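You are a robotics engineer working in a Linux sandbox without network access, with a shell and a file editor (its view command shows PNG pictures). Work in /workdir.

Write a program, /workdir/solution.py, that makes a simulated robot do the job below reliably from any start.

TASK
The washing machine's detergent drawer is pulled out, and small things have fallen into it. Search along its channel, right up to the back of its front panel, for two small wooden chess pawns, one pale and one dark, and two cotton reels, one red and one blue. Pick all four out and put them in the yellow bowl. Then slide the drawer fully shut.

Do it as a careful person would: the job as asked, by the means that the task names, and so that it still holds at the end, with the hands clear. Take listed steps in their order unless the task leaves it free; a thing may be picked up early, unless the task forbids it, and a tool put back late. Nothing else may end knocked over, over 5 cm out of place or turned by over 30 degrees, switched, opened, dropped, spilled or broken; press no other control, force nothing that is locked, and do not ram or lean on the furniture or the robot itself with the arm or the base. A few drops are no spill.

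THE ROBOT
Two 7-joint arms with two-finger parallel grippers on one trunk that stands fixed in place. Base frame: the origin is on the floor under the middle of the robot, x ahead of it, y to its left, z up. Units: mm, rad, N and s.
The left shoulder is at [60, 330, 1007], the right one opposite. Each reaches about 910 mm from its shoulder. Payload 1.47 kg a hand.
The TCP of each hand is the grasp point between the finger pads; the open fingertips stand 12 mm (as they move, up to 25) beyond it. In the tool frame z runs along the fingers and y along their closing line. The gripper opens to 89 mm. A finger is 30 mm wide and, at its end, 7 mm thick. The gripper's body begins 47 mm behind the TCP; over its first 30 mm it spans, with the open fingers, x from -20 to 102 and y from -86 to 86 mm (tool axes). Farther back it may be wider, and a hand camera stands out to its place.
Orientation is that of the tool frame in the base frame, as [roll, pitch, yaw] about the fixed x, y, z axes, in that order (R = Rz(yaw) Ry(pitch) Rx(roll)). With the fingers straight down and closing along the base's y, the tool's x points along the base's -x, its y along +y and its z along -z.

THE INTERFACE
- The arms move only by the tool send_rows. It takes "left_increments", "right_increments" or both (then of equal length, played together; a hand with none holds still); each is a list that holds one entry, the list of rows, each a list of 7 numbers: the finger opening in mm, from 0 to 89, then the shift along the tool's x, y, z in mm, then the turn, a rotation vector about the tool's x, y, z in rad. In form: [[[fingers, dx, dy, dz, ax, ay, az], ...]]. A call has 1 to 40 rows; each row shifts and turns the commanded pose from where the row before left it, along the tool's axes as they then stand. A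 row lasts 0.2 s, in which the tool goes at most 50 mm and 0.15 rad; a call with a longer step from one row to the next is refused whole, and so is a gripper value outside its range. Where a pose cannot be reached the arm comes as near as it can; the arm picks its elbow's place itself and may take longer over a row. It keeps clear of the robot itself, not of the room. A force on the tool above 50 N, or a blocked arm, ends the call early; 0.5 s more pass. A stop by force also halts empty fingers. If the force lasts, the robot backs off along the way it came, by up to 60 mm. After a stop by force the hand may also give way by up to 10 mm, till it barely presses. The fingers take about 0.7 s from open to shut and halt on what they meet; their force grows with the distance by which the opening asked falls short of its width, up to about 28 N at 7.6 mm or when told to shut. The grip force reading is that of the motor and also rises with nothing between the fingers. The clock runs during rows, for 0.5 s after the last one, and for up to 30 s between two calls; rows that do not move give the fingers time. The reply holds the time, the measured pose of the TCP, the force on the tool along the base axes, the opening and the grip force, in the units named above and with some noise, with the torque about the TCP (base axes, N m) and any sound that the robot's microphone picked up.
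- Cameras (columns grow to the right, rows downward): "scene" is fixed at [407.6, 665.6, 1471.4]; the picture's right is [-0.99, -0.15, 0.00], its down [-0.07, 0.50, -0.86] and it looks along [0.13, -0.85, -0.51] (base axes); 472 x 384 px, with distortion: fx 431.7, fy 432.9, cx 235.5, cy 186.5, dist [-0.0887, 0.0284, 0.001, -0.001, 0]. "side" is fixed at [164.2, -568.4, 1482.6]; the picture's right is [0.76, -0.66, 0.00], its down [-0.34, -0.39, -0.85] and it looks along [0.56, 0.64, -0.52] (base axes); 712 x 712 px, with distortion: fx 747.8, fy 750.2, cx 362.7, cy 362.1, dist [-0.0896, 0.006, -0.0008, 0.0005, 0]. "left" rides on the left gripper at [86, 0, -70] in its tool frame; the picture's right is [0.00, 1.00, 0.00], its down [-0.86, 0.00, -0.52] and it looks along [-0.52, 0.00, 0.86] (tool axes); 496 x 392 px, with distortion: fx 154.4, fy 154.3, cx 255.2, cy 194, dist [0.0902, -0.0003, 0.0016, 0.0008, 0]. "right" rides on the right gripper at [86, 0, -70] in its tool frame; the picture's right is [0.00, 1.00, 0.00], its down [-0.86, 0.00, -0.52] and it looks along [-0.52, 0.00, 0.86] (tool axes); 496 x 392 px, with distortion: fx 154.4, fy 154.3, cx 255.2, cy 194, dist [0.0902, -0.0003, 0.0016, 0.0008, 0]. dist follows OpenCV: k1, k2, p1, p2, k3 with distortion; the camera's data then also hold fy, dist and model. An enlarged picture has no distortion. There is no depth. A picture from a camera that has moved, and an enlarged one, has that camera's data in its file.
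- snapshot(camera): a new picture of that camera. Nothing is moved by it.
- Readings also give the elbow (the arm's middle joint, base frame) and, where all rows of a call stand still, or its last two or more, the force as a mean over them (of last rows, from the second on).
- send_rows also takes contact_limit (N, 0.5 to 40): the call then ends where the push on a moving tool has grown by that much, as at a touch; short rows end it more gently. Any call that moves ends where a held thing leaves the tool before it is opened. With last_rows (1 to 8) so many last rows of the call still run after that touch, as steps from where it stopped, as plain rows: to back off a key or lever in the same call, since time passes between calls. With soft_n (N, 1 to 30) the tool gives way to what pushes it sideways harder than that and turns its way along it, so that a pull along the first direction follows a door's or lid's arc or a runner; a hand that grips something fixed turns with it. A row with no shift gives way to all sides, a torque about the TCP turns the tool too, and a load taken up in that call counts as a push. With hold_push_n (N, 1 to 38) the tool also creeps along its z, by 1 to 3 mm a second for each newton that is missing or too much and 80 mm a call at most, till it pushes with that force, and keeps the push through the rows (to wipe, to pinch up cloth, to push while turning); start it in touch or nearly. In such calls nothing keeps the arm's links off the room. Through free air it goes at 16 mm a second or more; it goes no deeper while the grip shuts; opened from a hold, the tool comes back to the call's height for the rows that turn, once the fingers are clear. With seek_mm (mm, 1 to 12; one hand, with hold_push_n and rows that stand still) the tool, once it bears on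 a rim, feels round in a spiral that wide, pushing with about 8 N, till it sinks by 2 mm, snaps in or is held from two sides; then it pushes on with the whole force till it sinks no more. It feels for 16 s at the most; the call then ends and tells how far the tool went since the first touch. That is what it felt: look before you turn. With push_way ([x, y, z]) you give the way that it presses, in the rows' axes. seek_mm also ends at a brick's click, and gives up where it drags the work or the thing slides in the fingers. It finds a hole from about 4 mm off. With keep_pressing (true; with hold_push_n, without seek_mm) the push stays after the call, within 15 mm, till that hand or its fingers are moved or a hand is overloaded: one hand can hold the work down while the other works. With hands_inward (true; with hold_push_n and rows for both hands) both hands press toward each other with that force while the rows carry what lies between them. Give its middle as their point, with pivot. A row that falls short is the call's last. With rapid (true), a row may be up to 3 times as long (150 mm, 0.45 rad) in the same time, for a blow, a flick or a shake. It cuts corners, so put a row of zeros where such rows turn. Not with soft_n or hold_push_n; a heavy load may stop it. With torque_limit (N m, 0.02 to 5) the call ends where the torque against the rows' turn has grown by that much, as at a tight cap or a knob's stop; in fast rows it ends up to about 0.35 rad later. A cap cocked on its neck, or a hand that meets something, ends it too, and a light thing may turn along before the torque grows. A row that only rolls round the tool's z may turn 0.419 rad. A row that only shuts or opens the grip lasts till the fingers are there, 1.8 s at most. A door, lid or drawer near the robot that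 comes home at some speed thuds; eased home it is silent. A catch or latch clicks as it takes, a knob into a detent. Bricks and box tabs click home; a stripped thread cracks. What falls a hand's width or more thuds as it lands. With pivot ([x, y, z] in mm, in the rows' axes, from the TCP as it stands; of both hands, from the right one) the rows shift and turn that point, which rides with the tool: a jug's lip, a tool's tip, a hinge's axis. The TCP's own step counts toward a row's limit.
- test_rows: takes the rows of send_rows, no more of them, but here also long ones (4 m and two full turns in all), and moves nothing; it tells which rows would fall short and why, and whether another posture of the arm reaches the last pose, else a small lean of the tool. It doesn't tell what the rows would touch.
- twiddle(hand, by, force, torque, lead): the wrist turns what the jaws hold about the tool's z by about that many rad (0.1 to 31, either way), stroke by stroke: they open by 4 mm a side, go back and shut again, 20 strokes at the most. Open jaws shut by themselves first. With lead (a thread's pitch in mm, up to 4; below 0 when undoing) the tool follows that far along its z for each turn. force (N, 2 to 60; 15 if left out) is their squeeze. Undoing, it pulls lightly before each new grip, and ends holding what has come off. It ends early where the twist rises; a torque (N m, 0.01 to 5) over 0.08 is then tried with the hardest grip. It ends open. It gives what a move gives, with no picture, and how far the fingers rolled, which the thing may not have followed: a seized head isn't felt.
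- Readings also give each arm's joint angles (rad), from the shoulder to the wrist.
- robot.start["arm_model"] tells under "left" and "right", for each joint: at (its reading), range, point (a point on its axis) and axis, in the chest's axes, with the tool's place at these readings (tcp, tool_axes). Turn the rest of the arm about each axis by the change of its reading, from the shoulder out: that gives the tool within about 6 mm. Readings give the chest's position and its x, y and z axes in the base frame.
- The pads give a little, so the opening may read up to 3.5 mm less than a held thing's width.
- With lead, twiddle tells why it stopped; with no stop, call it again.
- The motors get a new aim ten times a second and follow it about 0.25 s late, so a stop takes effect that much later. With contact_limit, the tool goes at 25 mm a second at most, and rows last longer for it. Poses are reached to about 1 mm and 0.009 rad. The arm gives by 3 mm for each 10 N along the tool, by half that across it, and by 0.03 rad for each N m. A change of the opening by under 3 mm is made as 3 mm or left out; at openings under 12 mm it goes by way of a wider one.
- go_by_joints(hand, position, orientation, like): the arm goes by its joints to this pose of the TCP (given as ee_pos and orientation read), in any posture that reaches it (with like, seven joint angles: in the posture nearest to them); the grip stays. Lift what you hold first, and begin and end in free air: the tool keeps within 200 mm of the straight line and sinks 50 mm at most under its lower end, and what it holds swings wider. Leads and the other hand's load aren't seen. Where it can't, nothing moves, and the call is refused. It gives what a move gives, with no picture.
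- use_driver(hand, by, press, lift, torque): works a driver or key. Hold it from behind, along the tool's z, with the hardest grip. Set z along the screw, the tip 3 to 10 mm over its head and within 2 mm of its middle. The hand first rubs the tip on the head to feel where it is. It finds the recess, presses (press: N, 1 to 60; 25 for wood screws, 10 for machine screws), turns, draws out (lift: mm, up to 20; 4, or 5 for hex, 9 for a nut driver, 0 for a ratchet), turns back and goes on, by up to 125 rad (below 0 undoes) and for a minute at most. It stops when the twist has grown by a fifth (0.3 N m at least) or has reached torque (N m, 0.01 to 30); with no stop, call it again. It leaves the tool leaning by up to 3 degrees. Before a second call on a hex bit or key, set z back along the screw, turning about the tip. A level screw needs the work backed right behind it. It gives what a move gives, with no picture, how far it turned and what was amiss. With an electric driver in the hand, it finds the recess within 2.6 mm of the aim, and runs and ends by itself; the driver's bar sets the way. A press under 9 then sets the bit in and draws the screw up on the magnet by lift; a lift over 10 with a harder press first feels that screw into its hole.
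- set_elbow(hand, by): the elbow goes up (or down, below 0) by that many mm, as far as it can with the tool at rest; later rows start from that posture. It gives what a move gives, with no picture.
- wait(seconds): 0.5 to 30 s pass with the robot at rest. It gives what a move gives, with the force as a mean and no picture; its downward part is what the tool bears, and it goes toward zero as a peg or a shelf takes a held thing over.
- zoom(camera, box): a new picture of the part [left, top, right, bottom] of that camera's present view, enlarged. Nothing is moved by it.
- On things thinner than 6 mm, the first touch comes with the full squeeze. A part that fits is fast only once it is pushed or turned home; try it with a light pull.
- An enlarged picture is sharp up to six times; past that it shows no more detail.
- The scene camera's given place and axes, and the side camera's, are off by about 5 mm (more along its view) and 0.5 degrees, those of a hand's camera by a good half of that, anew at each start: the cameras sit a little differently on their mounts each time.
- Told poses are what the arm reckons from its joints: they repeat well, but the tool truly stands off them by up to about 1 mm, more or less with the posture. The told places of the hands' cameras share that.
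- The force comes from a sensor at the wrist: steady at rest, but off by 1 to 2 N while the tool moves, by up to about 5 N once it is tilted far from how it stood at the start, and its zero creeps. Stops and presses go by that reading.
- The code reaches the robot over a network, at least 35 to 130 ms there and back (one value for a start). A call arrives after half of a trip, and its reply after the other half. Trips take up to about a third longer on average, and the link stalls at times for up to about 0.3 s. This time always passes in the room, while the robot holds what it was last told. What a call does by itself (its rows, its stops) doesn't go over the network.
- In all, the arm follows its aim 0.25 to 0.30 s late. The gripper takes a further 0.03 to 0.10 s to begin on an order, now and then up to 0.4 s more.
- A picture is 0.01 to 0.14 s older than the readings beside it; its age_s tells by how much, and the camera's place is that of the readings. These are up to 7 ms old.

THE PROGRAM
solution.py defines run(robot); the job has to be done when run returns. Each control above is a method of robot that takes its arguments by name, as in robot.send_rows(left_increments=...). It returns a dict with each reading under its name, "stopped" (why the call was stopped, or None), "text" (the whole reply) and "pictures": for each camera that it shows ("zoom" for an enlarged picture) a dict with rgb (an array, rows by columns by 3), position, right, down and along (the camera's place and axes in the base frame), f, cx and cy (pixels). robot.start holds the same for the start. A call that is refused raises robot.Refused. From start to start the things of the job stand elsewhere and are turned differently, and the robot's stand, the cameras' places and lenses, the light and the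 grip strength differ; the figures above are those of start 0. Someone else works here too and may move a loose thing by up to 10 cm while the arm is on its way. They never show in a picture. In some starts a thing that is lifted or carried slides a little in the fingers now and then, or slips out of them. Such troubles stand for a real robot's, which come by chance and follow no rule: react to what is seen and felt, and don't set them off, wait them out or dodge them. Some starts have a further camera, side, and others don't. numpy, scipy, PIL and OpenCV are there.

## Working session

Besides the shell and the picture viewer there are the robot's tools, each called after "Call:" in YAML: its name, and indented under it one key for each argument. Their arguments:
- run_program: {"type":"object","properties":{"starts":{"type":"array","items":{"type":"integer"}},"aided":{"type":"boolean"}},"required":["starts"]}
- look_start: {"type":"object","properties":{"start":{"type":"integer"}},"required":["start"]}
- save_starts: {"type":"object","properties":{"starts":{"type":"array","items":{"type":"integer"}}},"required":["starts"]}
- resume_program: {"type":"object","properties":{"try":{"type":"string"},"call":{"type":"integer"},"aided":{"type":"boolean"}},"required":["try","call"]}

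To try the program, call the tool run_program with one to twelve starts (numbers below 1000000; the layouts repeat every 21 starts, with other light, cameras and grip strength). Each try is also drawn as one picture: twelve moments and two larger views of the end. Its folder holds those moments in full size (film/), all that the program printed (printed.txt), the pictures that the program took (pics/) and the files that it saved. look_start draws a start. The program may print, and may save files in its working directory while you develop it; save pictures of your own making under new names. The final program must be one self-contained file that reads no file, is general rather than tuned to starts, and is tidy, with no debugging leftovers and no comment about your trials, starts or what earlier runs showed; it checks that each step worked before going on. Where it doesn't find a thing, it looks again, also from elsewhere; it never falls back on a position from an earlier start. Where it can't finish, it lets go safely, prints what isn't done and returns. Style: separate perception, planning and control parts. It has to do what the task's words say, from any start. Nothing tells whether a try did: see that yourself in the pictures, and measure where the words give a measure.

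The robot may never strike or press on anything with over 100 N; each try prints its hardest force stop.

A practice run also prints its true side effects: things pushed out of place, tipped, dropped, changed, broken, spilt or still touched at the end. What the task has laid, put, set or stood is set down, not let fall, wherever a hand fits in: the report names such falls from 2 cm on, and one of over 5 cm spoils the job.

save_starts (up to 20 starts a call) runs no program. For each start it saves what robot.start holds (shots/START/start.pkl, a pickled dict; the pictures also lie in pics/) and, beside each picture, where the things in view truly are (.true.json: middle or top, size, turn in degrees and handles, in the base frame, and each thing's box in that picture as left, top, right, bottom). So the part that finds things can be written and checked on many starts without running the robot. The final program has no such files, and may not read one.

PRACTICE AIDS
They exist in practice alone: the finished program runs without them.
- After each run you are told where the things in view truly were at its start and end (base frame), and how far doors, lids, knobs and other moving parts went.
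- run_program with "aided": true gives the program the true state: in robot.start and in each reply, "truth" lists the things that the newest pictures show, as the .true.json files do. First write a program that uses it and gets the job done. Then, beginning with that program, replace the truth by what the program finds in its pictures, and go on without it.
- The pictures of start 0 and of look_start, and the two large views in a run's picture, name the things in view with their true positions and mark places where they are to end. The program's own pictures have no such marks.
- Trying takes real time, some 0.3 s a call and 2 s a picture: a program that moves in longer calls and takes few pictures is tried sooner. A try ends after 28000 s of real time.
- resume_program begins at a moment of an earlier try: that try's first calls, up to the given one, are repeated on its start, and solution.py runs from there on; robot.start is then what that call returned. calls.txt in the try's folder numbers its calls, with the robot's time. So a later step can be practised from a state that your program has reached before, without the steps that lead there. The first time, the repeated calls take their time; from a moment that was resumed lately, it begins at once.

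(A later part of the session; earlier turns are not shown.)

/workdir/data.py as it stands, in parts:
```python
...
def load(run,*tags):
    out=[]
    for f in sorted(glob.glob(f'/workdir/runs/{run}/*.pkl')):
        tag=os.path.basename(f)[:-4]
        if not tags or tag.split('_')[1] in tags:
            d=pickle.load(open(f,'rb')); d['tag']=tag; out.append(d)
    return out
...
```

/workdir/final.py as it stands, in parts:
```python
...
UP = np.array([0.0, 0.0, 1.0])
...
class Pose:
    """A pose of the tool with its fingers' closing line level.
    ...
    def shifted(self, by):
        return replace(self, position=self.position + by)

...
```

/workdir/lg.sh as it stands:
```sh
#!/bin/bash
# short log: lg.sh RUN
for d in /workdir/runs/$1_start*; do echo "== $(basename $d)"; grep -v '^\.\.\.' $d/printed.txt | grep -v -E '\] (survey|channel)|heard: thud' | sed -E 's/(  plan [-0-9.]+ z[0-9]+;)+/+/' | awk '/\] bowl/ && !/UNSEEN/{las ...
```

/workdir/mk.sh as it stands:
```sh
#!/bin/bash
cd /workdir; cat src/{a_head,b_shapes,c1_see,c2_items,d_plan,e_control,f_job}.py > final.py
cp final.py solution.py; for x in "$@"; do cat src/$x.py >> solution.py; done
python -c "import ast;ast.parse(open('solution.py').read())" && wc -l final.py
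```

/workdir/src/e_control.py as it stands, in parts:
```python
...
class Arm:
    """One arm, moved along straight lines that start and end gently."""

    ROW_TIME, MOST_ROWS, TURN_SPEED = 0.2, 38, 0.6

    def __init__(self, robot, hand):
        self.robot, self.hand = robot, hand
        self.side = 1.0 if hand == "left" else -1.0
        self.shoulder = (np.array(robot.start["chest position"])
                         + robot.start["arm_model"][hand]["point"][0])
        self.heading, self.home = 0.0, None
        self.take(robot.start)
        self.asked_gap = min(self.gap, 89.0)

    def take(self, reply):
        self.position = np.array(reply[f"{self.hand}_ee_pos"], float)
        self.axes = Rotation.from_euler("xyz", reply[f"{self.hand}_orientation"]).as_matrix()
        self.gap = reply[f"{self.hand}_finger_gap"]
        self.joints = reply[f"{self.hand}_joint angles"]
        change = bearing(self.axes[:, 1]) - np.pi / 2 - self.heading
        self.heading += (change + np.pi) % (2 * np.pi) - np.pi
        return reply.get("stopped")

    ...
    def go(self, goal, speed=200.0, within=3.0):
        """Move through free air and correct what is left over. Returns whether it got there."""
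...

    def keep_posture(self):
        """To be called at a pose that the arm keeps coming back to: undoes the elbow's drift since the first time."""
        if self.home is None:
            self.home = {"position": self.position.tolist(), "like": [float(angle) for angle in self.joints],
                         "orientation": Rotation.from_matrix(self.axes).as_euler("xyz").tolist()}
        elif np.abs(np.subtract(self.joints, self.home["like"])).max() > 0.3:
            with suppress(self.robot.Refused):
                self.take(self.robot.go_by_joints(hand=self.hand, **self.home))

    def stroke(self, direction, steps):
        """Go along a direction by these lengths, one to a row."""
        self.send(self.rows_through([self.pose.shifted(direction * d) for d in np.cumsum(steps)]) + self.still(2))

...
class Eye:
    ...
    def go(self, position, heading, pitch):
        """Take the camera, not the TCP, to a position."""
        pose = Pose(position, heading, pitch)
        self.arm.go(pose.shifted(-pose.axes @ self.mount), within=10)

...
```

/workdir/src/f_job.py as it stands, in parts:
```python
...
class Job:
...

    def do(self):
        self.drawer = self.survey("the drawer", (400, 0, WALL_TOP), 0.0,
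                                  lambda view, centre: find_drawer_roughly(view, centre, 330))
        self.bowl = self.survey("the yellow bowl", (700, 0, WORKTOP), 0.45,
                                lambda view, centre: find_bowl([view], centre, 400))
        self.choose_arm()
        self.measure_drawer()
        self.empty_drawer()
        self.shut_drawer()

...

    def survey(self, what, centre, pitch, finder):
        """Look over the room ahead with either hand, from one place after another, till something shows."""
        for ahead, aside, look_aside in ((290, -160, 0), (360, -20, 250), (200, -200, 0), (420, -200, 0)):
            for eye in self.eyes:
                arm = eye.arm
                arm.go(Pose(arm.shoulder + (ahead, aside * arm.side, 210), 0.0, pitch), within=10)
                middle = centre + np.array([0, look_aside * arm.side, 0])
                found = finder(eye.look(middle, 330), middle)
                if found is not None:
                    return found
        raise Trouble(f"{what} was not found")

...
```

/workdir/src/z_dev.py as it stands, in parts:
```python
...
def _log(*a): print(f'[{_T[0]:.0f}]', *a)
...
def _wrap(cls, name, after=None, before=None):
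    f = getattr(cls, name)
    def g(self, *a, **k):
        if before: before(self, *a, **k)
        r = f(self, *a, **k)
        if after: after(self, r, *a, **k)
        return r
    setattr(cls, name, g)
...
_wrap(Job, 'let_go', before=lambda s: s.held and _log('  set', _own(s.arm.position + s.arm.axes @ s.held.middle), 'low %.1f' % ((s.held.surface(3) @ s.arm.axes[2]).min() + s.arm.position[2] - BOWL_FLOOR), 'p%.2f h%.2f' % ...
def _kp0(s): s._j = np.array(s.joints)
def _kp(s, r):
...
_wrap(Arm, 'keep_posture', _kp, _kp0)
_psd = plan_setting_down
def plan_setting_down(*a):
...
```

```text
......................................................................................................................................................................................................................................................................................................................................................................................................................................................................................................................................................................................................................................................................................................................................................................................................................................................................................................................................................................................................................................................................................................................................................................................................................................................................................................................................................................................................................................................................................................................................................................................................................................................................................................................................................................................................................................................................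.............................................................................................................................................................................................................................................................................................................................................................................................................................................................................................................................................................................................................................................................................................................................

start 28: the program ran to its end; ended at 939 s after 904 calls; force stops 0; side effects: none; picture: runs/023_start28/film.png
truly, at the start (base frame, mm): chess pawn middle [295.0, 151.0, 780.0], turned -85.0 degrees; cereal bowl middle [677.0, 17.0, 940.0], turned 125.0 degrees; chess pawn middle [291.0, 201.0, 780.0], turned -85.0 degrees; cotton reel middle [338.0, 150.0, 784.0], turned -85.0 degrees; cotton reel middle [333.0, 210.0, 784.0], turned -85.0 degrees; detergent drawer middle [291.0, 178.0, 780.0], slid to 130.0 (shut 0.0, open 130.0); washing machine delay button middle [388.0, -4.0, 752.0], slid to -0.0 (shut 0.0, open 2.0); washing machine speed button middle [394.0, -69.0, 752.0], slid to -0.0 (shut 0.0, open 2.0); washing machine start button middle [400.0, -133.0, 752.0], slid to -0.0 (shut 0.0, open 2.0)
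truly, at the end (base frame, mm): chess pawn middle [295.0, 151.0, 780.0], turned -85.0 degrees; cereal bowl middle [677.0, 17.0, 940.0], turned 125.0 degrees; chess pawn middle [690.0, -5.0, 940.0], turned -137.0 degrees; cotton reel middle [338.0, 150.0, 784.0], turned -85.0 degrees; cotton reel middle [333.0, 210.0, 784.0], turned -85.0 degrees; detergent drawer middle [291.0, 178.0, 780.0], slid to 130.0 (shut 0.0, open 130.0); washing machine delay button middle [388.0, -4.0, 752.0], slid to -0.0 (shut 0.0, open 2.0); laundry capsule middle [485.0, -422.0, 944.0], turned -85.0 degrees; laundry capsule middle [489.0, -472.0, 944.0], turned -85.0 degrees; laundry capsule middle [485.0, -422.0, 924.0], turned -85.0 degrees; laundry capsule tub middle [510.0, -445.0, 952.0], turned -85.0 degrees; washing machine speed button middle [394.0, -69.0, 752.0], slid to -0.0 (shut 0.0, open 2.0); fabric softener bottle middle [620.0, -389.0, 1045.0], turned -95.0 degrees; laundry capsule middle [531.0, -418.0, 924.0], turned -85.0 degrees; laundry capsule middle [535.0, -467.0, 924.0], turned -85.0 degrees
truly, parts that move: detergent drawer slides from 0 (shut) to 130 (open) mm: 130 at the start, 130 to 130 on the way, 130 at the end; washing machine delay button slides from 0 (shut) to 2 (open) mm: -0 at the start, -0 to -0 on the way, -0 at the end; washing machine speed button slides from 0 (shut) to 2 (open) mm: -0 at the start, -0 to -0 on the way, -0 at the end; washing machine start button slides from 0 (shut) to 2 (open) mm: -0 at the start, -0 to -0 on the way, -0 at the end; washer door turns from 0 (shut) to 125 (open) degrees: 0 at the start, 0 to 0 on the way, 0 at the end; washing machine programme dial turns from 0 (shut) to 315 (open) degrees: 0 at the start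, 0 to 0 on the way, 0 at the end
..............................................................................................................................................................................................................................................................................................................................................................................................................................................................................................................................................................................................................................................................................................................................................................................................................................................................................................................................................................................................................................................................................................................................................................................................................................................................................................................................................................................................................................................................................................................................................................................................................................................................................................................................................................................................................................................................................................................................................................................................................................................................................................................................................................................................................................................................................................................................................................................................................................................................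.....................................................................................................................................

start 30: the program ran to its end; ended at 292 s after 174 calls; force stops 0; side effects: none; picture: runs/023_start30/film.png
truly, at the start (base frame, mm): chess pawn middle [311.0, 29.0, 780.0], turned -96.0 degrees; cereal bowl middle [681.0, 5.0, 940.0], turned -121.0 degrees; chess pawn middle [316.0, 78.0, 780.0], turned -96.0 degrees; cotton reel middle [353.0, 19.0, 784.0], turned -96.0 degrees; cotton reel middle [360.0, 79.0, 784.0], turned -96.0 degrees; detergent drawer middle [313.0, 56.0, 780.0], slid to 130.0 (shut 0.0, open 130.0); washing machine delay button middle [371.0, -142.0, 752.0], slid to -0.0 (shut 0.0, open 2.0)
truly, at the end (base frame, mm): chess pawn middle [694.0, -16.0, 939.0], turned -101.0 degrees; cereal bowl middle [681.0, 4.0, 940.0], turned -121.0 degrees; chess pawn middle [666.0, -14.0, 937.0], turned -72.0 degrees; cotton reel middle [702.0, 15.0, 941.0], turned -89.0 degrees; cotton reel middle [665.0, 20.0, 943.0], turned -143.0 degrees; detergent drawer middle [442.0, 42.0, 780.0], slid to -0.0 (shut 0.0, open 130.0); washing machine delay button middle [371.0, -142.0, 752.0], slid to -0.0 (shut 0.0, open 2.0); washing machine speed button middle [364.0, -207.0, 752.0], slid to -0.0 (shut 0.0, open 2.0); fabric softener bottle middle [522.0, -566.0, 1045.0], turned -106.0 degrees; laundry capsule middle [382.0, -571.0, 944.0], turned -96.0 degrees; laundry capsule middle [382.0, -571.0, 924.0], turned -96.0 degrees; laundry capsule tub middle [402.0, -598.0, 952.0], turned -96.0 degrees; washing machine start button middle [357.0, -271.0, 752.0], slid to -0.0 (shut 0.0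, open 2.0); laundry capsule middle [377.0, -621.0, 944.0], turned -96.0 degrees; laundry capsule middle [428.0, -576.0, 924.0], turned -96.0 degrees; cookery book middle [583.0, -583.0, 1035.0], turned -96.0 degrees
truly, parts that move: detergent drawer slides from 0 (shut) to 130 (open) mm: 130 at the start, -0 to 130 on the way, -0 at the end; washing machine delay button slides from 0 (shut) to 2 (open) mm: -0 at the start, -0 to -0 on the way, -0 at the end; washing machine speed button slides from 0 (shut) to 2 (open) mm: -0 at the start, -0 to -0 on the way, -0 at the end; washing machine start button slides from 0 (shut) to 2 (open) mm: -0 at the start, -0 to -0 on the way, -0 at the end; washer door turns from 0 (shut) to 125 (open) degrees: 0 at the start, 0 to 0 on the way, 0 at the end; washing machine programme dial turns from 0 (shut) to 315 (open) degrees: 0 at the start, 0 to 0 on the way, 0 at the end; kitchen tap lever turns from 0 (shut) to 28 (open) degrees: -0 at the start, -0 to -0 on the way, -0 at the end
........................................................................................................................................................................................................................................................................................................................................................................................................................................................................................................................................................................................................................................................................................................................................................................................................................................................................................................................................................................................................................................................................................................................................................................................................................................................................................................................................................................................................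...........................................................................................................................................................................................................................................................................................................................................................................................................................................................................................................................................................................................................................................................................................................................................................................................................................................................................................................................................................................................................................................................................................................................................................................................

start 31: the program ran to its end; ended at 283 s after 176 calls; force stops 0; side effects: none; picture: runs/023_start31/film.png
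truly, at the start (base frame, mm): chess pawn middle [451.0, 9.0, 780.0], turned -48.0 degrees; cereal bowl middle [789.0, 73.0, 940.0], turned -166.0 degrees; chess pawn middle [401.0, 45.0, 780.0], turned 94.0 degrees; cotton reel middle [487.0, 34.0, 784.0], turned -48.0 degrees; cotton reel middle [447.0, 79.0, 784.0], turned -48.0 degrees; detergent drawer middle [432.0, 29.0, 780.0], slid to 130.0 (shut 0.0, open 130.0)
truly, at the end (base frame, mm): chess pawn middle [807.0, 53.0, 940.0], turned -112.0 degrees; cereal bowl middle [790.0, 73.0, 940.0], turned -165.0 degrees; chess pawn middle [786.0, 52.0, 937.0], turned 60.0 degrees; cotton reel middle [772.0, 88.0, 941.0], turned -78.0 degrees; cotton reel middle [808.0, 87.0, 941.0], turned -155.0 degrees; detergent drawer middle [529.0, 115.0, 780.0], slid to -0.0 (shut 0.0, open 130.0); washing machine delay button middle [618.0, -60.0, 752.0], slid to -0.0 (shut 0.0, open 2.0); washing machine speed button middle [661.0, -109.0, 752.0], slid to -0.0 (shut 0.0, open 2.0); washing machine start button middle [704.0, -157.0, 752.0], slid to -0.0 (shut 0.0, open 2.0)
truly, parts that move: detergent drawer slides from 0 (shut) to 130 (open) mm: 130 at the start, -0 to 130 on the way, -0 at the end; washing machine delay button slides from 0 (shut) to 2 (open) mm: -0 at the start, -0 to -0 on the way, -0 at the end; washing machine speed button slides from 0 (shut) to 2 (open) mm: -0 at the start, -0 to -0 on the way, -0 at the end; washing machine start button slides from 0 (shut) to 2 (open) mm: -0 at the start, -0 to -0 on the way, -0 at the end; washer door turns from 0 (shut) to 125 (open) degrees: 0 at the start, 0 to 0 on the way, 0 at the end; washing machine programme dial turns from 0 (shut) to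 315 (open) degrees: 0 at the start, 0 to 0 on the way, 0 at the end
...........................................................................................................................................................................................................................................................................................................................................................................................................................................................................................................................................................................................................................................................................................................................................................................................................................................................................................................................................................................................................................................................................................................................................................................................................................................................................................................................................................................................................................................................................................................................................................................................................................................................................................................................................................................................................................................................................................................................................................................................................................................................................................................................................................................................................................................................................................................................................................................................................................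........................................................................................................................................................................

start 32: the program ran to its end; ended at 291 s after 154 calls; force stops 0; side effects: none; picture: runs/023_start32/film.png
truly, at the start (base frame, mm): chess pawn middle [354.0, -110.0, 780.0], turned -16.0 degrees; cereal bowl middle [657.0, -94.0, 940.0], turned -69.0 degrees; chess pawn middle [370.0, -40.0, 780.0], turned -93.0 degrees; cotton reel middle [423.0, -89.0, 784.0], turned 17.0 degrees; cotton reel middle [413.0, -38.0, 784.0], turned -93.0 degrees; detergent drawer middle [367.0, -63.0, 780.0], slid to 130.0 (shut 0.0, open 130.0)
truly, at the end (base frame, mm): chess pawn middle [650.0, -120.0, 941.0], turned 11.0 degrees; cereal bowl middle [657.0, -94.0, 940.0], turned -69.0 degrees; chess pawn middle [667.0, -110.0, 937.0], turned -140.0 degrees; cotton reel middle [666.0, -80.0, 941.0], turned 49.0 degrees; cotton reel middle [636.0, -84.0, 941.0], turned -127.0 degrees; detergent drawer middle [497.0, -69.0, 780.0], slid to -0.0 (shut 0.0, open 130.0); washing machine delay button middle [438.0, -257.0, 752.0], slid to -0.0 (shut 0.0, open 2.0); washing machine speed button middle [434.0, -322.0, 752.0], slid to -0.0 (shut 0.0, open 2.0); washing machine start button middle [431.0, -387.0, 752.0], slid to -0.0 (shut 0.0, open 2.0)
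truly, parts that move: detergent drawer slides from 0 (shut) to 130 (open) mm: 130 at the start, -0 to 130 on the way, -0 at the end; washing machine delay button slides from 0 (shut) to 2 (open) mm: -0 at the start, -0 to -0 on the way, -0 at the end; washing machine speed button slides from 0 (shut) to 2 (open) mm: -0 at the start, -0 to -0 on the way, -0 at the end; washing machine start button slides from 0 (shut) to 2 (open) mm: -0 at the start, -0 to -0 on the way, -0 at the end; washing machine programme dial turns from 0 (shut) to 315 (open) degrees: 0 at the start, 0 to 0 on the way, 0 at the end; washer door turns from 0 (shut) to 125 (open) degrees: 0 at the start, 0 to 0 on the way, 0 at the end; kitchen tap lever turns from 0 (shut) to 28 (open) degrees: -0 at the start, -0 to -0 on the way, -0 at the end
.................................................................................................................................................................................................................................................................................................................................................................................................................................................................................................................................................................................................................................................................................................................................................................................................................................................................................................................................................................................................................................................................................................................................................................................................................................................................................................................................................................................................................................................................................................................................................................................................................................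..................................................................................................................................................................................................................................................................................................................................................................................................................................................................................................................................................................................................................................................................................................................................................................................................................................................................................................................................................................

start 33: the program ran to its end; ended at 258 s after 136 calls; force stops 0; side effects: none; picture: runs/023_start33/film.png
truly, at the start (base frame, mm): chess pawn middle [307.0, 82.0, 780.0], turned -106.0 degrees; cereal bowl middle [584.0, 2.0, 940.0], turned 60.0 degrees; chess pawn middle [318.0, 134.0, 780.0], turned -93.0 degrees; cotton reel middle [358.0, 77.0, 784.0], turned -93.0 degrees; cotton reel middle [361.0, 137.0, 784.0], turned -93.0 degrees; detergent drawer middle [316.0, 111.0, 780.0], slid to 130.0 (shut 0.0, open 130.0)
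truly, at the end (base frame, mm): chess pawn middle [565.0, -12.0, 939.0], turned -110.0 degrees; cereal bowl middle [584.0, 2.0, 940.0], turned 61.0 degrees; chess pawn middle [590.0, -22.0, 937.0], turned -72.0 degrees; cotton reel middle [597.0, 5.0, 941.0], turned -19.0 degrees; cotton reel middle [574.0, 25.0, 942.0], turned -160.0 degrees; detergent drawer middle [446.0, 104.0, 780.0], slid to -0.0 (shut 0.0, open 130.0); washing machine delay button middle [385.0, -83.0, 752.0], slid to -0.0 (shut 0.0, open 2.0); washing machine speed button middle [381.0, -148.0, 752.0], slid to -0.0 (shut 0.0, open 2.0); laundry capsule middle [419.0, -511.0, 944.0], turned -93.0 degrees; fabric softener bottle middle [558.0, -498.0, 1045.0], turned -103.0 degrees; laundry capsule middle [419.0, -511.0, 924.0], turned -93.0 degrees; laundry capsule middle [416.0, -561.0, 944.0], turned -93.0 degrees; laundry capsule tub middle [441.0, -537.0, 952.0], turned -93.0 degrees; laundry capsule middle [465.0, -513.0, 924.0], turned -93.0 degrees; washing machine start button middle [378.0, -213.0, 752.0], slid to -0.0 (shut 0.0, open 2.0); cookery book middle [620.0, -512.0, 1035.0], turned -93.0 degrees
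truly, parts that move: detergent drawer slides from 0 (shut) to 130 (open) mm: 130 at the start, -0 to 130 on the way, -0 at the end; washing machine delay button slides from 0 (shut) to 2 (open) mm: -0 at the start, -0 to -0 on the way, -0 at the end; washing machine speed button slides from 0 (shut) to 2 (open) mm: -0 at the start, -0 to -0 on the way, -0 at the end; washing machine start button slides from 0 (shut) to 2 (open) mm: -0 at the start, -0 to -0 on the way, -0 at the end; washer door turns from 0 (shut) to 125 (open) degrees: 0 at the start, 0 to 0 on the way, 0 at the end; washing machine programme dial turns from 0 (shut) to 315 (open) degrees: 0 at the start, 0 to 0 on the way, 0 at the end
..................................................................................................................................................................................................................................................................................................................................................................................................................................................................................................................................................................................................................................................................................................................................................................................................................................................................................................................................................................................................................................................................................................................................................................................................................................................................................................................................................................................................................................................................................................................................................................................................................................................................................................................................................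.................................................................................................................................................................................................................................................................................................................................................................................................................................................................................................................................................................................................................................................................................................................................................................................................................................................

start 35: the program ran to its end; ended at 306 s after 155 calls; force stops 0; side effects: none; picture: runs/023_start35/film.png
truly, at the start (base frame, mm): chess pawn middle [281.0, 17.0, 780.0], turned 72.0 degrees; cereal bowl middle [615.0, -105.0, 940.0], turned 15.0 degrees; chess pawn middle [294.0, 104.0, 780.0], turned 59.0 degrees; cotton reel middle [337.0, 32.0, 784.0], turned -91.0 degrees; cotton reel middle [338.0, 92.0, 784.0], turned -91.0 degrees; detergent drawer middle [294.0, 65.0, 780.0], slid to 130.0 (shut 0.0, open 130.0)
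truly, at the end (base frame, mm): chess pawn middle [608.0, -131.0, 940.0], turned 88.0 degrees; cereal bowl middle [614.0, -105.0, 940.0], turned 15.0 degrees; chess pawn middle [629.0, -124.0, 937.0], turned 133.0 degrees; cotton reel middle [594.0, -96.0, 941.0], turned -24.0 degrees; cotton reel middle [622.0, -83.0, 941.0], turned -177.0 degrees; detergent drawer middle [424.0, 62.0, 780.0], slid to -0.0 (shut 0.0, open 130.0); washing machine delay button middle [370.0, -127.0, 752.0], slid to -0.0 (shut 0.0, open 2.0); washing machine speed button middle [369.0, -192.0, 752.0], slid to -0.0 (shut 0.0, open 2.0); washing machine start button middle [367.0, -257.0, 752.0], slid to -0.0 (shut 0.0, open 2.0)
truly, parts that move: detergent drawer slides from 0 (shut) to 130 (open) mm: 130 at the start, -0 to 130 on the way, -0 at the end; washing machine delay button slides from 0 (shut) to 2 (open) mm: -0 at the start, -0 to -0 on the way, -0 at the end; washing machine start button slides from 0 (shut) to 2 (open) mm: -0 at the start, -0 to -0 on the way, -0 at the end; washing machine speed button slides from 0 (shut) to 2 (open) mm: -0 at the start, -0 to -0 on the way, -0 at the end; washing machine programme dial turns from 0 (shut) to 315 (open) degrees: 0 at the start, 0 to 0 on the way, 0 at the end; washer door turns from 0 (shut) to 125 (open) degrees: 0 at the start, 0 to 0 on the way, 0 at the end
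................................................................................................................................................................................................................................................................................................................................................................................................................................................................................................................................................................................................................................................................................................................................................................................................................................................................................................................................................................................................................................................................................................................................................................................................................................................................................................................................................................................................................................................................................................................................................................................................................................................................................................................................................................................................................................................................................................................................................................................................................................................................................................................................................................................................................................................................................................................................................................................................................................................................................................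...................................................................................................

start 39: the program ran to its end; ended at 331 s after 188 calls; force stops 0; side effects: none; picture: runs/023_start39/film.png
truly, at the start (base frame, mm): chess pawn middle [395.0, -50.0, 780.0], turned -92.0 degrees; cereal bowl middle [702.0, -82.0, 940.0], turned -126.0 degrees; chess pawn middle [396.0, 0.0, 780.0], turned -92.0 degrees; cotton reel middle [445.0, -72.0, 784.0], turned 142.0 degrees; cotton reel middle [440.0, 4.0, 784.0], turned -92.0 degrees; detergent drawer middle [395.0, -23.0, 780.0], slid to 130.0 (shut 0.0, open 130.0); washing machine delay button middle [469.0, -215.0, 752.0], slid to -0.0 (shut 0.0, open 2.0)
truly, at the end (base frame, mm): chess pawn middle [688.0, -102.0, 939.0], turned -83.0 degrees; cereal bowl middle [702.0, -82.0, 940.0], turned -126.0 degrees; chess pawn middle [714.0, -102.0, 939.0], turned -62.0 degrees; cotton reel middle [686.0, -66.0, 944.0], turned 149.0 degrees; cotton reel middle [722.0, -69.0, 941.0], turned -57.0 degrees; detergent drawer middle [525.0, -26.0, 780.0], slid to -0.0 (shut 0.0, open 130.0); washing machine delay button middle [469.0, -215.0, 752.0], slid to -0.0 (shut 0.0, open 2.0); washing machine speed button middle [468.0, -280.0, 752.0], slid to -0.0 (shut 0.0, open 2.0); washing machine start button middle [466.0, -345.0, 752.0], slid to -0.0 (shut 0.0, open 2.0)
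truly, parts that move: detergent drawer slides from 0 (shut) to 130 (open) mm: 130 at the start, -0 to 130 on the way, -0 at the end; washing machine delay button slides from 0 (shut) to 2 (open) mm: -0 at the start, -0 to -0 on the way, -0 at the end; washing machine speed button slides from 0 (shut) to 2 (open) mm: -0 at the start, -0 to -0 on the way, -0 at the end; washing machine start button slides from 0 (shut) to 2 (open) mm: -0 at the start, -0 to -0 on the way, -0 at the end; washing machine programme dial turns from 0 (shut) to 315 (open) degrees: 0 at the start, 0 to 0 on the way, 0 at the end; washer door turns from 0 (shut) to 125 (open) degrees: 0 at the start, 0 to 0 on the way, 0 at the end; kitchen tap lever turns from 0 (shut) to 28 (open) degrees: -0 at the start, -0 to -0 on the way, -0 at the end
.................................................................................................................................................................................................................................................................................................................................................................................................................................................................................................................................................................................................................................................................................................................................................................................................................................................................................................................................................................................................................................................................................................................................................................................................................................................................................................................................................................................................................................................................................................................................................................................................................................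..................................................................................................................................................................................................................................................................................................................................................................................................................................................................................................................................................................................................................................................................................................................................................................................................................................................................................................................................................................
```

```bash
cd /workdir && grep -v '^\.\.\.' runs/023_start28/printed.txt | cut -c1-190 | head -24; grep -v '^\.\.\.' runs/023_start28/printed.txt | tail -2 | cut -c1-200; ./lg.sh 023 | awk '/^==/{s=$2} s!="023_start28"' | grep -E '==|NOT|drift|BLOCK|block|FAIL|slip|UNSEEN|low (1[2-9]|[2-9][0-9])' | cut -c1-150
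```

```text
[3] survey 1 [260.0, 174.0, 0.0]
[7] survey 2 [675.0, 19.0, 910.0]
[19]   NOT THERE left [ -4.6 -27.5 -42.5] 0.76 (row 2: the arm would meet the robot's body; short by 4.0 mm and 0.052
[30] left drawer [290.9 178.1] 5.1 112.8 cal [-1.8  0.1  0.8 -0.5  0.2  0.8]
[37] channel 9 112.8 pale[31,-25,780]t0 blue[74,30,784]t0 red[75,-30,784]t0 dark[31,25,780]t0
[44]   NOT THERE left [ -0.3  -0.2 -97.4] -0.0 (row 1: the arm would meet the robot's body; short by 4.0 mm and 0.0 r
[44]   BLOCKED [  0.3   0.2 152.4] [ 0.1 -0.2  0.2]
[46] PICK FAILED pale pawn h0 p0 c4.0 w18.0 b11.7 27.9
[51] channel 11 112.8 pale[32,-25,780]t0 blue[74,30,784]t0 red[74,-30,784]t0 dark[32,25,780]t0
[59]   NOT THERE left [  0.1  -0.5 -78.6] 0.0 (row 1: the arm would meet the robot's body; short by 6.0 mm and 0.0 r
[59]   BLOCKED [-1.000e-01  5.000e-01  1.336e+02] [0.2 0.  0.4]
[61] PICK FAILED dark pawn h-7 p0 c4.0 w18.0 b12.0 27.9
[66] channel 13 112.8 pale[32,-25,780]t0 blue[75,30,784]t0 red[75,-30,784]t0 dark[31,25,780]t0
[74]   NOT THERE left [ -0.3  -0.1 -94. ] -0.0 (row 1: the arm would meet the robot's body; short by 4.0 mm and 0.0 r
[74]   BLOCKED [3.00e-01 1.00e-01 1.49e+02] [-0.1  0.1  0.4]
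[76] PICK FAILED pale pawn h7 p0 c4.0 w18.0 b12.0 27.9
[81] channel 15 112.8 pale[31,-25,780]t0 blue[75,30,784]t0 red[75,-30,784]t0 dark[31,25,780]t0
[99] pick dark pawn h15 p-5 c4.0 w18.0 b11.0 17.2
[115]   set [408, -217, 941] low 1.0 p0.20 h-0.56 17.2 [-0.4  0.6  0.1]
[123] bowl 18 [400, -192, 910] dark[408,-215,941]t23 
[128]   NOT THERE left [-120.2   69.4  -54.3] 0.36 (row 2: joint 7 at its end (1 is at the shoulder); short by 22.0 mm an
[131] channel 20 112.8 pale[31,-25,780]t0 blue[74,30,784]t0 red[74,-30,784]t0
[138]   NOT THERE left [   0.5    0.2 -105.6] 0.0 (row 1: the arm would meet the robot's body; short by 5.0 mm and 0.0 r
[138]   BLOCKED [ -0.5  -0.2 160.6] [0.  0.1 0. ]
[939] channel 130 112.8 pale[31,-25,780]t0 blue[74,30,784]t0 red[74,-30,784]t0
Stopped, because the fingers cannot get at the pale pawn or the blue reel or the red reel. Not done: the pale pawn is not in the bowl; the red reel is not in the bowl; the blue reel is not in the bowl
== 023_start21
== 023_start23
[237]   drift [1.4, -0.8, -1.0, -0.0, -0.7, 0.2, 0.5] -> 0.04
== 023_start25
[216]   drift [-1.4, -0.2, 1.3, 0.0, 0.4, 0.0, -0.3] -> 0.04
== 023_start26
[82]   drift [-1.3, 0.0, 1.3, -0.0, 0.2, 0.0, -0.1] -> 0.06
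[177]   drift [1.1, 0.5, -1.3, -0.0, 0.4, 0.0, -0.3] -> 0.04
[224]   drift [-1.6, -0.0, 1.5, 0.0, 0.2, 0.0, -0.2] -> 0.06
== 023_start27
[95]   drift [-1.6, 1.0, 2.3, -0.1, -1.0, 0.5, 0.7] -> 0.15
== 023_start30
[204] PICK FAILED blue reel h38 p15 c3.0 w30.0 b9.0 36.9
== 023_start31
[193]   drift [-1.6, 0.6, 2.1, -0.0, -0.9, 0.3, 0.6] -> 0.06
== 023_start32
[130]   drift [-0.8, 0.0, 0.8, -0.0, 0.0, -0.0, 0.0] -> 0.8
[179]   drift [1.6, -0.8, -1.2, -0.1, -0.8, 0.3, 0.6] -> 0.08
[253]   drift [-1.0, 0.0, 1.0, -0.0, -0.0, 0.0, 0.0] -> 0.69
== 023_start33
[219]   drift [-1.3, -0.1, 1.2, -0.0, 0.3, 0.0, -0.3] -> 0.05
== 023_start35
== 023_start39
[86]   drift [-1.6, 1.0, 2.5, -0.1, -1.3, 0.6, 0.8] -> 0.06
[155] PICK FAILED blue reel h38 p15 c3.0 w30.0 b9.0 36.7
```

```bash
cd /workdir && ls shots | tr '\n' ' '; python - <<'E'
import pickle,numpy as np
d=pickle.load(open('/workdir/shots/7/start.pkl','rb'))
for h in ('left','right'):
    print(h,{k:np.round(v,2).tolist() for k,v in d['arm_model'][h].items()})
print([k for k in d['arm_model']])
E
head -40 runs/023_start28/calls.txt | tr '\n' ';'; grep -c 'meet the robot' runs/*/printed.txt | grep -v ':0'; grep -h 'NOT THERE' runs/023_start28/printed.txt | sed -E 's/.*\(row [0-9]+: ([^;]*);.*/\1/' | sort | uniq -c
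```

```text
0 1 10 11 12 13 14 15 16 17 18 19 2 20 21 22 23 24 25 26 27 28 29 3 30 31 32 33 34 35 36 37 38 39 4 5 6 7 8 9 1 3.0 s send_rows;2 3.1 s zoom;3 7.0 s send_rows;4 7.1 s zoom;5 11.6 s send_rows;6 14.4 s send_rows;7 14.4 s zoom;8 16.9 s send_rows;9 17.9 s send_rows;10 18.9 s send_rows;11 18.9 s zoom;12 23.1 s send_rows;13 23.2 s zoom;14 26.8 s send_rows;15 26.9 s zoom;16 29.5 s send_rows;17 29.5 s zoom;18 34.0 s send_rows;19 34.0 s zoom;20 36.6 s send_rows;21 36.7 s zoom;22 38.3 s test_rows;23 38.4 s test_rows;24 38.4 s test_rows;25 38.5 s test_rows;26 38.5 s test_rows;27 38.6 s test_rows;28 38.6 s test_rows;29 38.7 s test_rows;30 38.8 s test_rows;31 40.8 s send_rows;32 42.6 s send_rows;33 43.4 s send_rows;34 44.2 s send_rows;35 46.0 s send_rows;36 48.4 s send_rows;37 48.4 s zoom;38 51.0 s send_rows;39 51.1 s zoom;40 52.7 s test_rows;runs/023_start28/printed.txt:59
      1 joint 7 at its end (1 is at the shoulder)
     59 the arm would meet the robot's bodyTraceback (most recent call last):
  File "<stdin>", line 4, in <module>
    return _wrapfunc(a, 'round', decimals=decimals, out=out)
    return _wrapit(obj, method, *args, **kwds)
    result = getattr(arr, method)(*args, **kwds)
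numpy._core._exceptions._UFuncOutputCastingError: Cannot cast ufunc 'multiply' output from dtype('float64') to dtype('bool') with casting rule 'same_kind'
```

View /workdir/runs/023_start28/film.png

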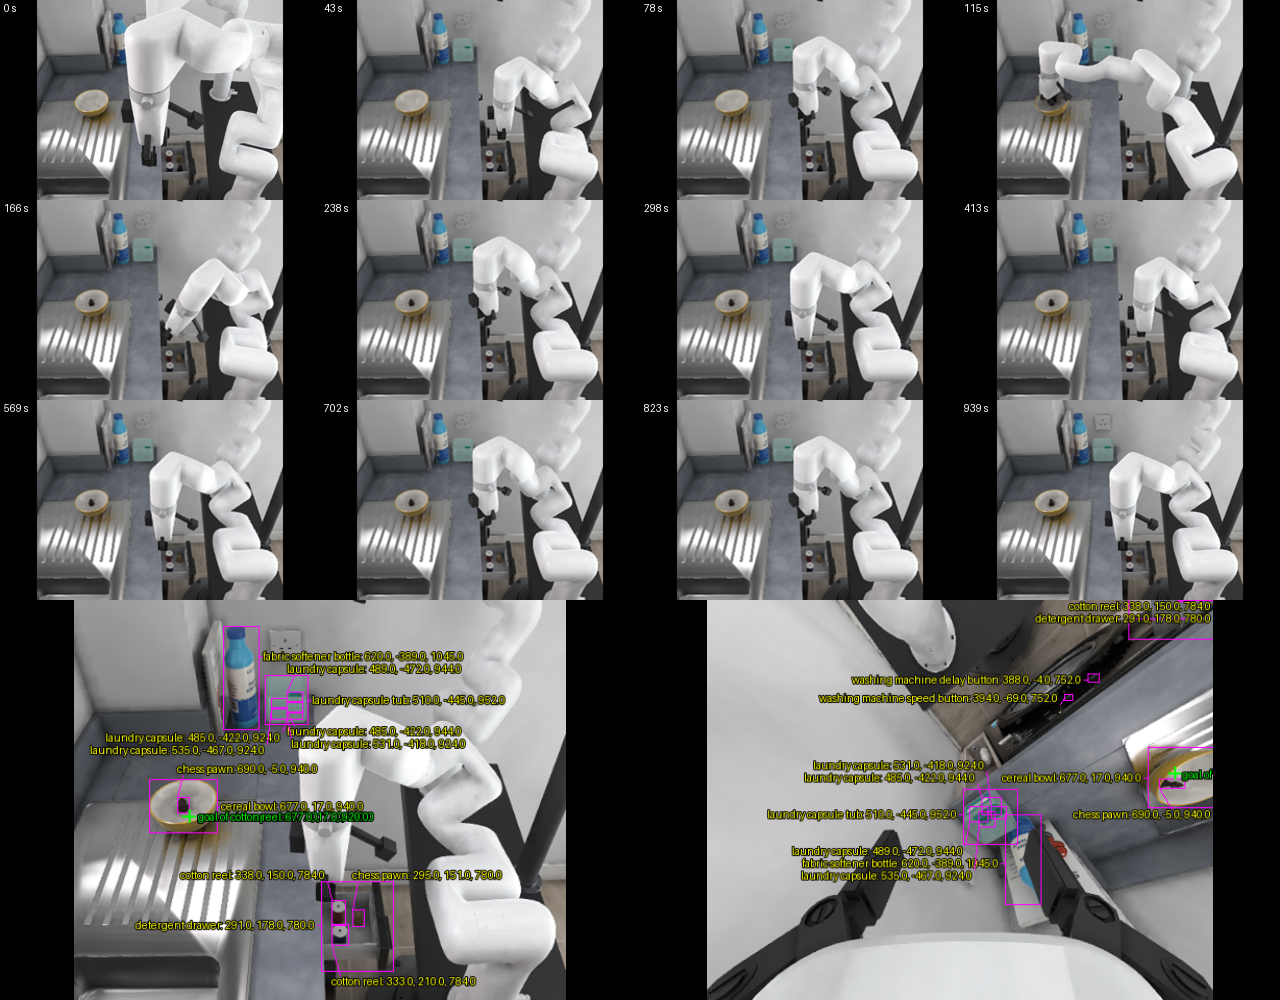

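```bash
cd /workdir && python - <<'E'
import pickle,numpy as np
d=pickle.load(open('/workdir/shots/28/start.pkl','rb'))
for h in ('left','right'):
    print(h,d['arm_model'][h])
for s in (0,3,7,10,20,28):
    d=pickle.load(open(f'/workdir/shots/{s}/start.pkl','rb')); print(s,d['left_joint angles'],d['right_joint angles'],d['chest position'],d['chest axes'][0])
E
```

```text
left {'at': [-1.29678, -0.49986, 0.6182, 1.65859, 0.29793, 1.88757, 2.49774], 'range': [[-3.05433, 3.05433], [-2.02458, 2.05949], [-3.05433, 3.05433], [-0.05236, 3.15905], [-3.05433, 3.05433], [-1.65806, 3.10669], [-3.05433, 3.05433]], 'point': [[60.0, 330.0, 0.0], [60.0, 330.0, 0.0], [22.0, 194.8, 257.2], [61.5, 222.7, 277.7], [316.9, 386.0, 454.9], [316.9, 386.0, 454.9], [377.8, 431.5, 358.0]], 'axis': [[0.0, 0.0, -1.0], [-0.9627, 0.2706, 0.0], [0.1297, 0.4614, -0.8777], [-0.6469, 0.7102, 0.2778], [-0.76, -0.5701, -0.312], [-0.5998, 0.8001, -0.0011], [-0.0011, 0.0005, 1.0]], 'slides': [False, False, False, False, False, False, False], 'tcp': [377.9, 431.5, 208.2], 'tool_axes': [[-1.0, 0.0006, -0.0011], [0.0006, 1.0, -0.0005], [0.0011, -0.0005, -1.0]]}
right {'at': [0.73321, 0.05533, 0.07522, 1.41651, -0.00436, 1.66819, -2.33316], 'range': [[-3.05433, 3.05433], [-2.02458, 2.05949], [-3.05433, 3.05433], [-0.05236, 3.15905], [-3.05433, 3.05433], [-1.65806, 3.10669], [-3.05433, 3.05433]], 'point': [[60.0, -330.0, 0.0], [60.0, -330.0, 0.0], [72.0, -319.2, 292.6], [108.2, -281.3, 289.7], [338.7, -40.7, 400.7], [338.7, -40.7, 400.7], [391.3, 14.4, 303.8]], 'axis': [[0.0, 0.0, 1.0], [-0.6692, 0.7431, 0.0], [0.041, 0.037, 0.9985], [-0.7231, 0.6907, 0.0042], [0.6876, 0.7193, 0.099], [-0.7228, 0.691, -0.0002], [0.0014, 0.0011, -1.0]], 'slides': [False, False, False, False, False, False, False], 'tcp': [391.5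, 14.5, 154.0], 'tool_axes': [[-1.0, 0.0005, -0.0014], [0.0005, 1.0, 0.0011], [0.0014, 0.0011, -1.0]]}
0 [0.644, -0.398, -0.112, 1.703, -0.045, 1.834, -2.613] [1.237, -0.374, -0.49, 1.632, -0.18, 1.84, -2.416] [-0.0, 0.0, 1006.9] [1.0, -0.0005, 0.0]
3 [1.033, -0.599, -0.353, 1.703, -0.216, 1.998, -2.492] [0.188, 0.148, 0.473, 1.187, -0.07, 1.824, -2.505] [-0.0, -0.1, 1007.1] [1.0, 0.0, 0.0]
7 [1.206, -0.775, -0.41, 1.885, -0.314, 1.965, -2.367] [0.782, -0.051, 0.124, 1.363, 0.005, 1.829, -2.236] [-0.0, 0.0, 1006.9] [1.0, 0.0001, 0.0]
10 [0.827, -0.471, -0.246, 1.709, -0.117, 1.888, -2.569] [1.033, -0.257, -0.36, 1.515, -0.094, 1.864, -2.478] [0.1, -0.0, 1007.0] [1.0, -0.0002, 0.0]
20 [0.674, -0.271, 0.068, 1.485, 0.019, 1.925, -2.396] [0.913, -0.401, -0.143, 1.45, -0.068, 2.087, -2.396] [-0.2, -0.0, 1007.1] [1.0, 0.0, 0.0]
28 [-1.297, -0.499, 0.618, 1.658, 0.298, 1.887, 2.498] [0.733, 0.056, 0.075, 1.417, -0.005, 1.669, -2.334] [0.0, -0.0, 1006.8] [1.0, 0.0, 0.0]
```

```bash
cd /workdir && cat > kin.py <<'E'
import pickle,numpy as np
from scipy.spatial.transform import Rotation as R
def fk(m,q):
    P=np.array(m['point']+[m['tcp']],float); A=np.vstack([m['axis'],m['tool_axes']]).astype(float)
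    for i in range(7):
        r=R.from_rotvec(A[i]*(q[i]-m['at'][i])); P[i+1:]=P[i]+r.apply(P[i+1:]-P[i]); A[i+1:]=r.apply(A[i+1:])
    return P+(0,0,1007),A[7:]
E
python - <<'E'
from kin import *
for s in range(40):
    d=pickle.load(open(f'/workdir/shots/{s}/start.pkl','rb'))
    if s>20 or s in(7,): print(s,*[(np.round(d[h+'_ee_pos']).astype(int).tolist(),round(d[h+'_orientation'][2],1),round(d[h+'_joint angles'][6],1)) for h in('left','right')])
m=d['arm_model']['right']
for q0,dq in (([1.14,-0.25,-0.48,2.13,-0.12,1.24,-1.94],[-1.6,0,1.5,0,0.2,0,-0.2]),([-0.35,0.63,1.37,1.56,-0.62,1.46,-1.65],[1.6,-0.8,-1.2,-0.1,0.8,0.3,-0.6]),([1.2,-0.2,-0.5,1.8,0,1.3,-1.94],[-1.6,1.0,2.5,-0.1,-1.3,0.6,0.8])):
    T=np.array([fk(m,np.add(q0,np.multiply(dq,s)))[0][-1] for s in (0,.5,1)]); print(np.round(T[1]-(T[0]+T[2])/2),np.round(T[2]-T[0]))
E
```

```text
7 ([295, 258, 1205], 3.1, -2.4) ([320, 6, 1218], -3.1, -2.2)
21 ([350, 174, 1231], 3.1, -2.6) ([373, -120, 1200], 3.1, -2.5)
22 ([313, 235, 1243], -3.1, -2.4) ([390, -31, 1196], 3.1, -2.4)
23 ([339, 196, 1228], -3.1, -2.4) ([301, -110, 1283], -3.1, -2.4)
24 ([313, 235, 1186], 3.1, -2.5) ([320, -15, 1225], -3.1, -2.3)
25 ([285, 268, 1249], -3.1, -2.6) ([388, -57, 1248], -3.1, -2.4)
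26 ([299, 253, 1247], -3.1, -2.4) ([313, -69, 1285], -3.1, -2.3)
27 ([362, 149, 1237], -3.1, -2.5) ([351, -174, 1206], -3.1, -2.4)
28 ([378, 431, 1215], 3.1, 2.5) ([391, 14, 1161], 3.1, -2.3)
29 ([355, 165, 1205], 3.1, -2.5) ([294, -126, 1284], -3.1, -2.4)
30 ([323, 222, 1204], 3.1, -2.6) ([382, -86, 1196], 3.1, -2.5)
31 ([352, 171, 1209], 3.1, -2.4) ([375, -113, 1199], 3.1, -2.5)
32 ([308, 87, 1268], -3.1, -2.4) ([283, -150, 1279], -3.1, -2.4)
33 ([306, 245, 1225], 3.1, -2.4) ([315, -57, 1272], 3.1, -2.3)
34 ([308, 89, 1286], 3.1, -2.4) ([318, -228, 1208], 3.1, -2.4)
35 ([326, 218, 1240], -3.1, -2.6) ([382, -86, 1192], 3.1, -2.5)
36 ([363, 408, 1226], 3.1, 2.5) ([390, -35, 1186], -3.1, -2.4)
37 ([296, 256, 1273], -3.1, -2.3) ([385, -72, 1160], -3.1, -2.5)
38 ([288, 140, 1278], -3.1, -2.4) ([359, -155, 1243], 3.1, -2.5)
39 ([367, 138, 1230], 3.1, -2.5) ([342, -193, 1182], 3.1, -2.4)
[-1.  1. 28.] [  7. -14. -38.]
[ 11.  63. -57.] [-427.   79.  220.]
[ -53.   27. -160.] [21. 29.  1.]
```

```bash
cd /workdir && cat > sub.py <<'E'
def sub(p,*pairs):
    s=open(p).read()
    for a,b in pairs:
        assert s.count(a)==1,(p,a,s.count(a)); s=s.replace(a,b)
    open(p,'w').write(s)
def between(p,a,b,new):
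    s=open(p).read(); i=s.index(a); j=s.index(b,i); open(p,'w').write(s[:i]+new+s[j:])
E
python - <<'E'
from sub import *
between('src/e_control.py','    def keep_posture','    def stroke','''    def unwind(self, pose):
        """Go by the joints to a pose high in free air, and into a good posture there."""
        with suppress(self.robot.Refused):
            self.take(self.robot.go_by_joints(
                hand=self.hand, position=pose.position.tolist(), like=self.GOOD_POSTURE,
                orientation=Rotation.from_matrix(pose.axes).as_euler("xyz").tolist()))

    def keep_posture(self):
        """Round trips make the joints drift. At a pose that the arm keeps coming back to, undo that."""
        if self.usual_joints is None or np.abs(self.joints - self.usual_joints).max() > 0.6:
            pose = self.pose
            self.go(pose.shifted(90 * UP), within=10)
            self.unwind(self.pose)
            self.go(pose, within=10)
            self.usual_joints = self.joints

''')
sub('src/e_control.py',
('''    ROW_TIME, MOST_ROWS, TURN_SPEED = 0.2, 38, 0.6
''','''    ROW_TIME, MOST_ROWS, TURN_SPEED = 0.2, 38, 0.6
    GOOD_POSTURE = [1.1, -0.3, -0.4, 1.8, -0.1, 1.6, -2.2]    # the elbow up, the wrist free to reach inward
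'''),
('self.heading, self.home = 0.0, None','self.heading, self.usual_joints = 0.0, None'),
('self.joints = reply[f"{self.hand}_joint angles"]','self.joints = np.array(reply[f"{self.hand}_joint angles"], float)'))
sub('src/f_job.py',
('''    def do(self):
''','''    def do(self):
        self.get_ready()
'''),
('''    def survey(self''','''    def get_ready(self):
        """Unwind an arm that starts far from a good posture."""
        for arm in (eye.arm for eye in self.eyes):
            if np.abs(arm.joints - arm.GOOD_POSTURE).max() > 2:
                arm.unwind(Pose(arm.shoulder + (290, -110 * arm.side, 240), 0.0, 0.0))

    def survey(self'''))
between('src/z_dev.py','def _kp0','_psd = plan','''def _kp0(s, p): s._j = np.array(s.joints)
def _kp(s, r, p): _log('  unwind', np.round(s._j, 1).tolist(), '->', np.round(s.joints, 1).tolist(), 'REFUSED' * bool((s._j == s.joints).all()))
_wrap(Arm, 'unwind', _kp, _kp0)
''')
E
./mk.sh z_dev
```

```text
1373 final.py
```

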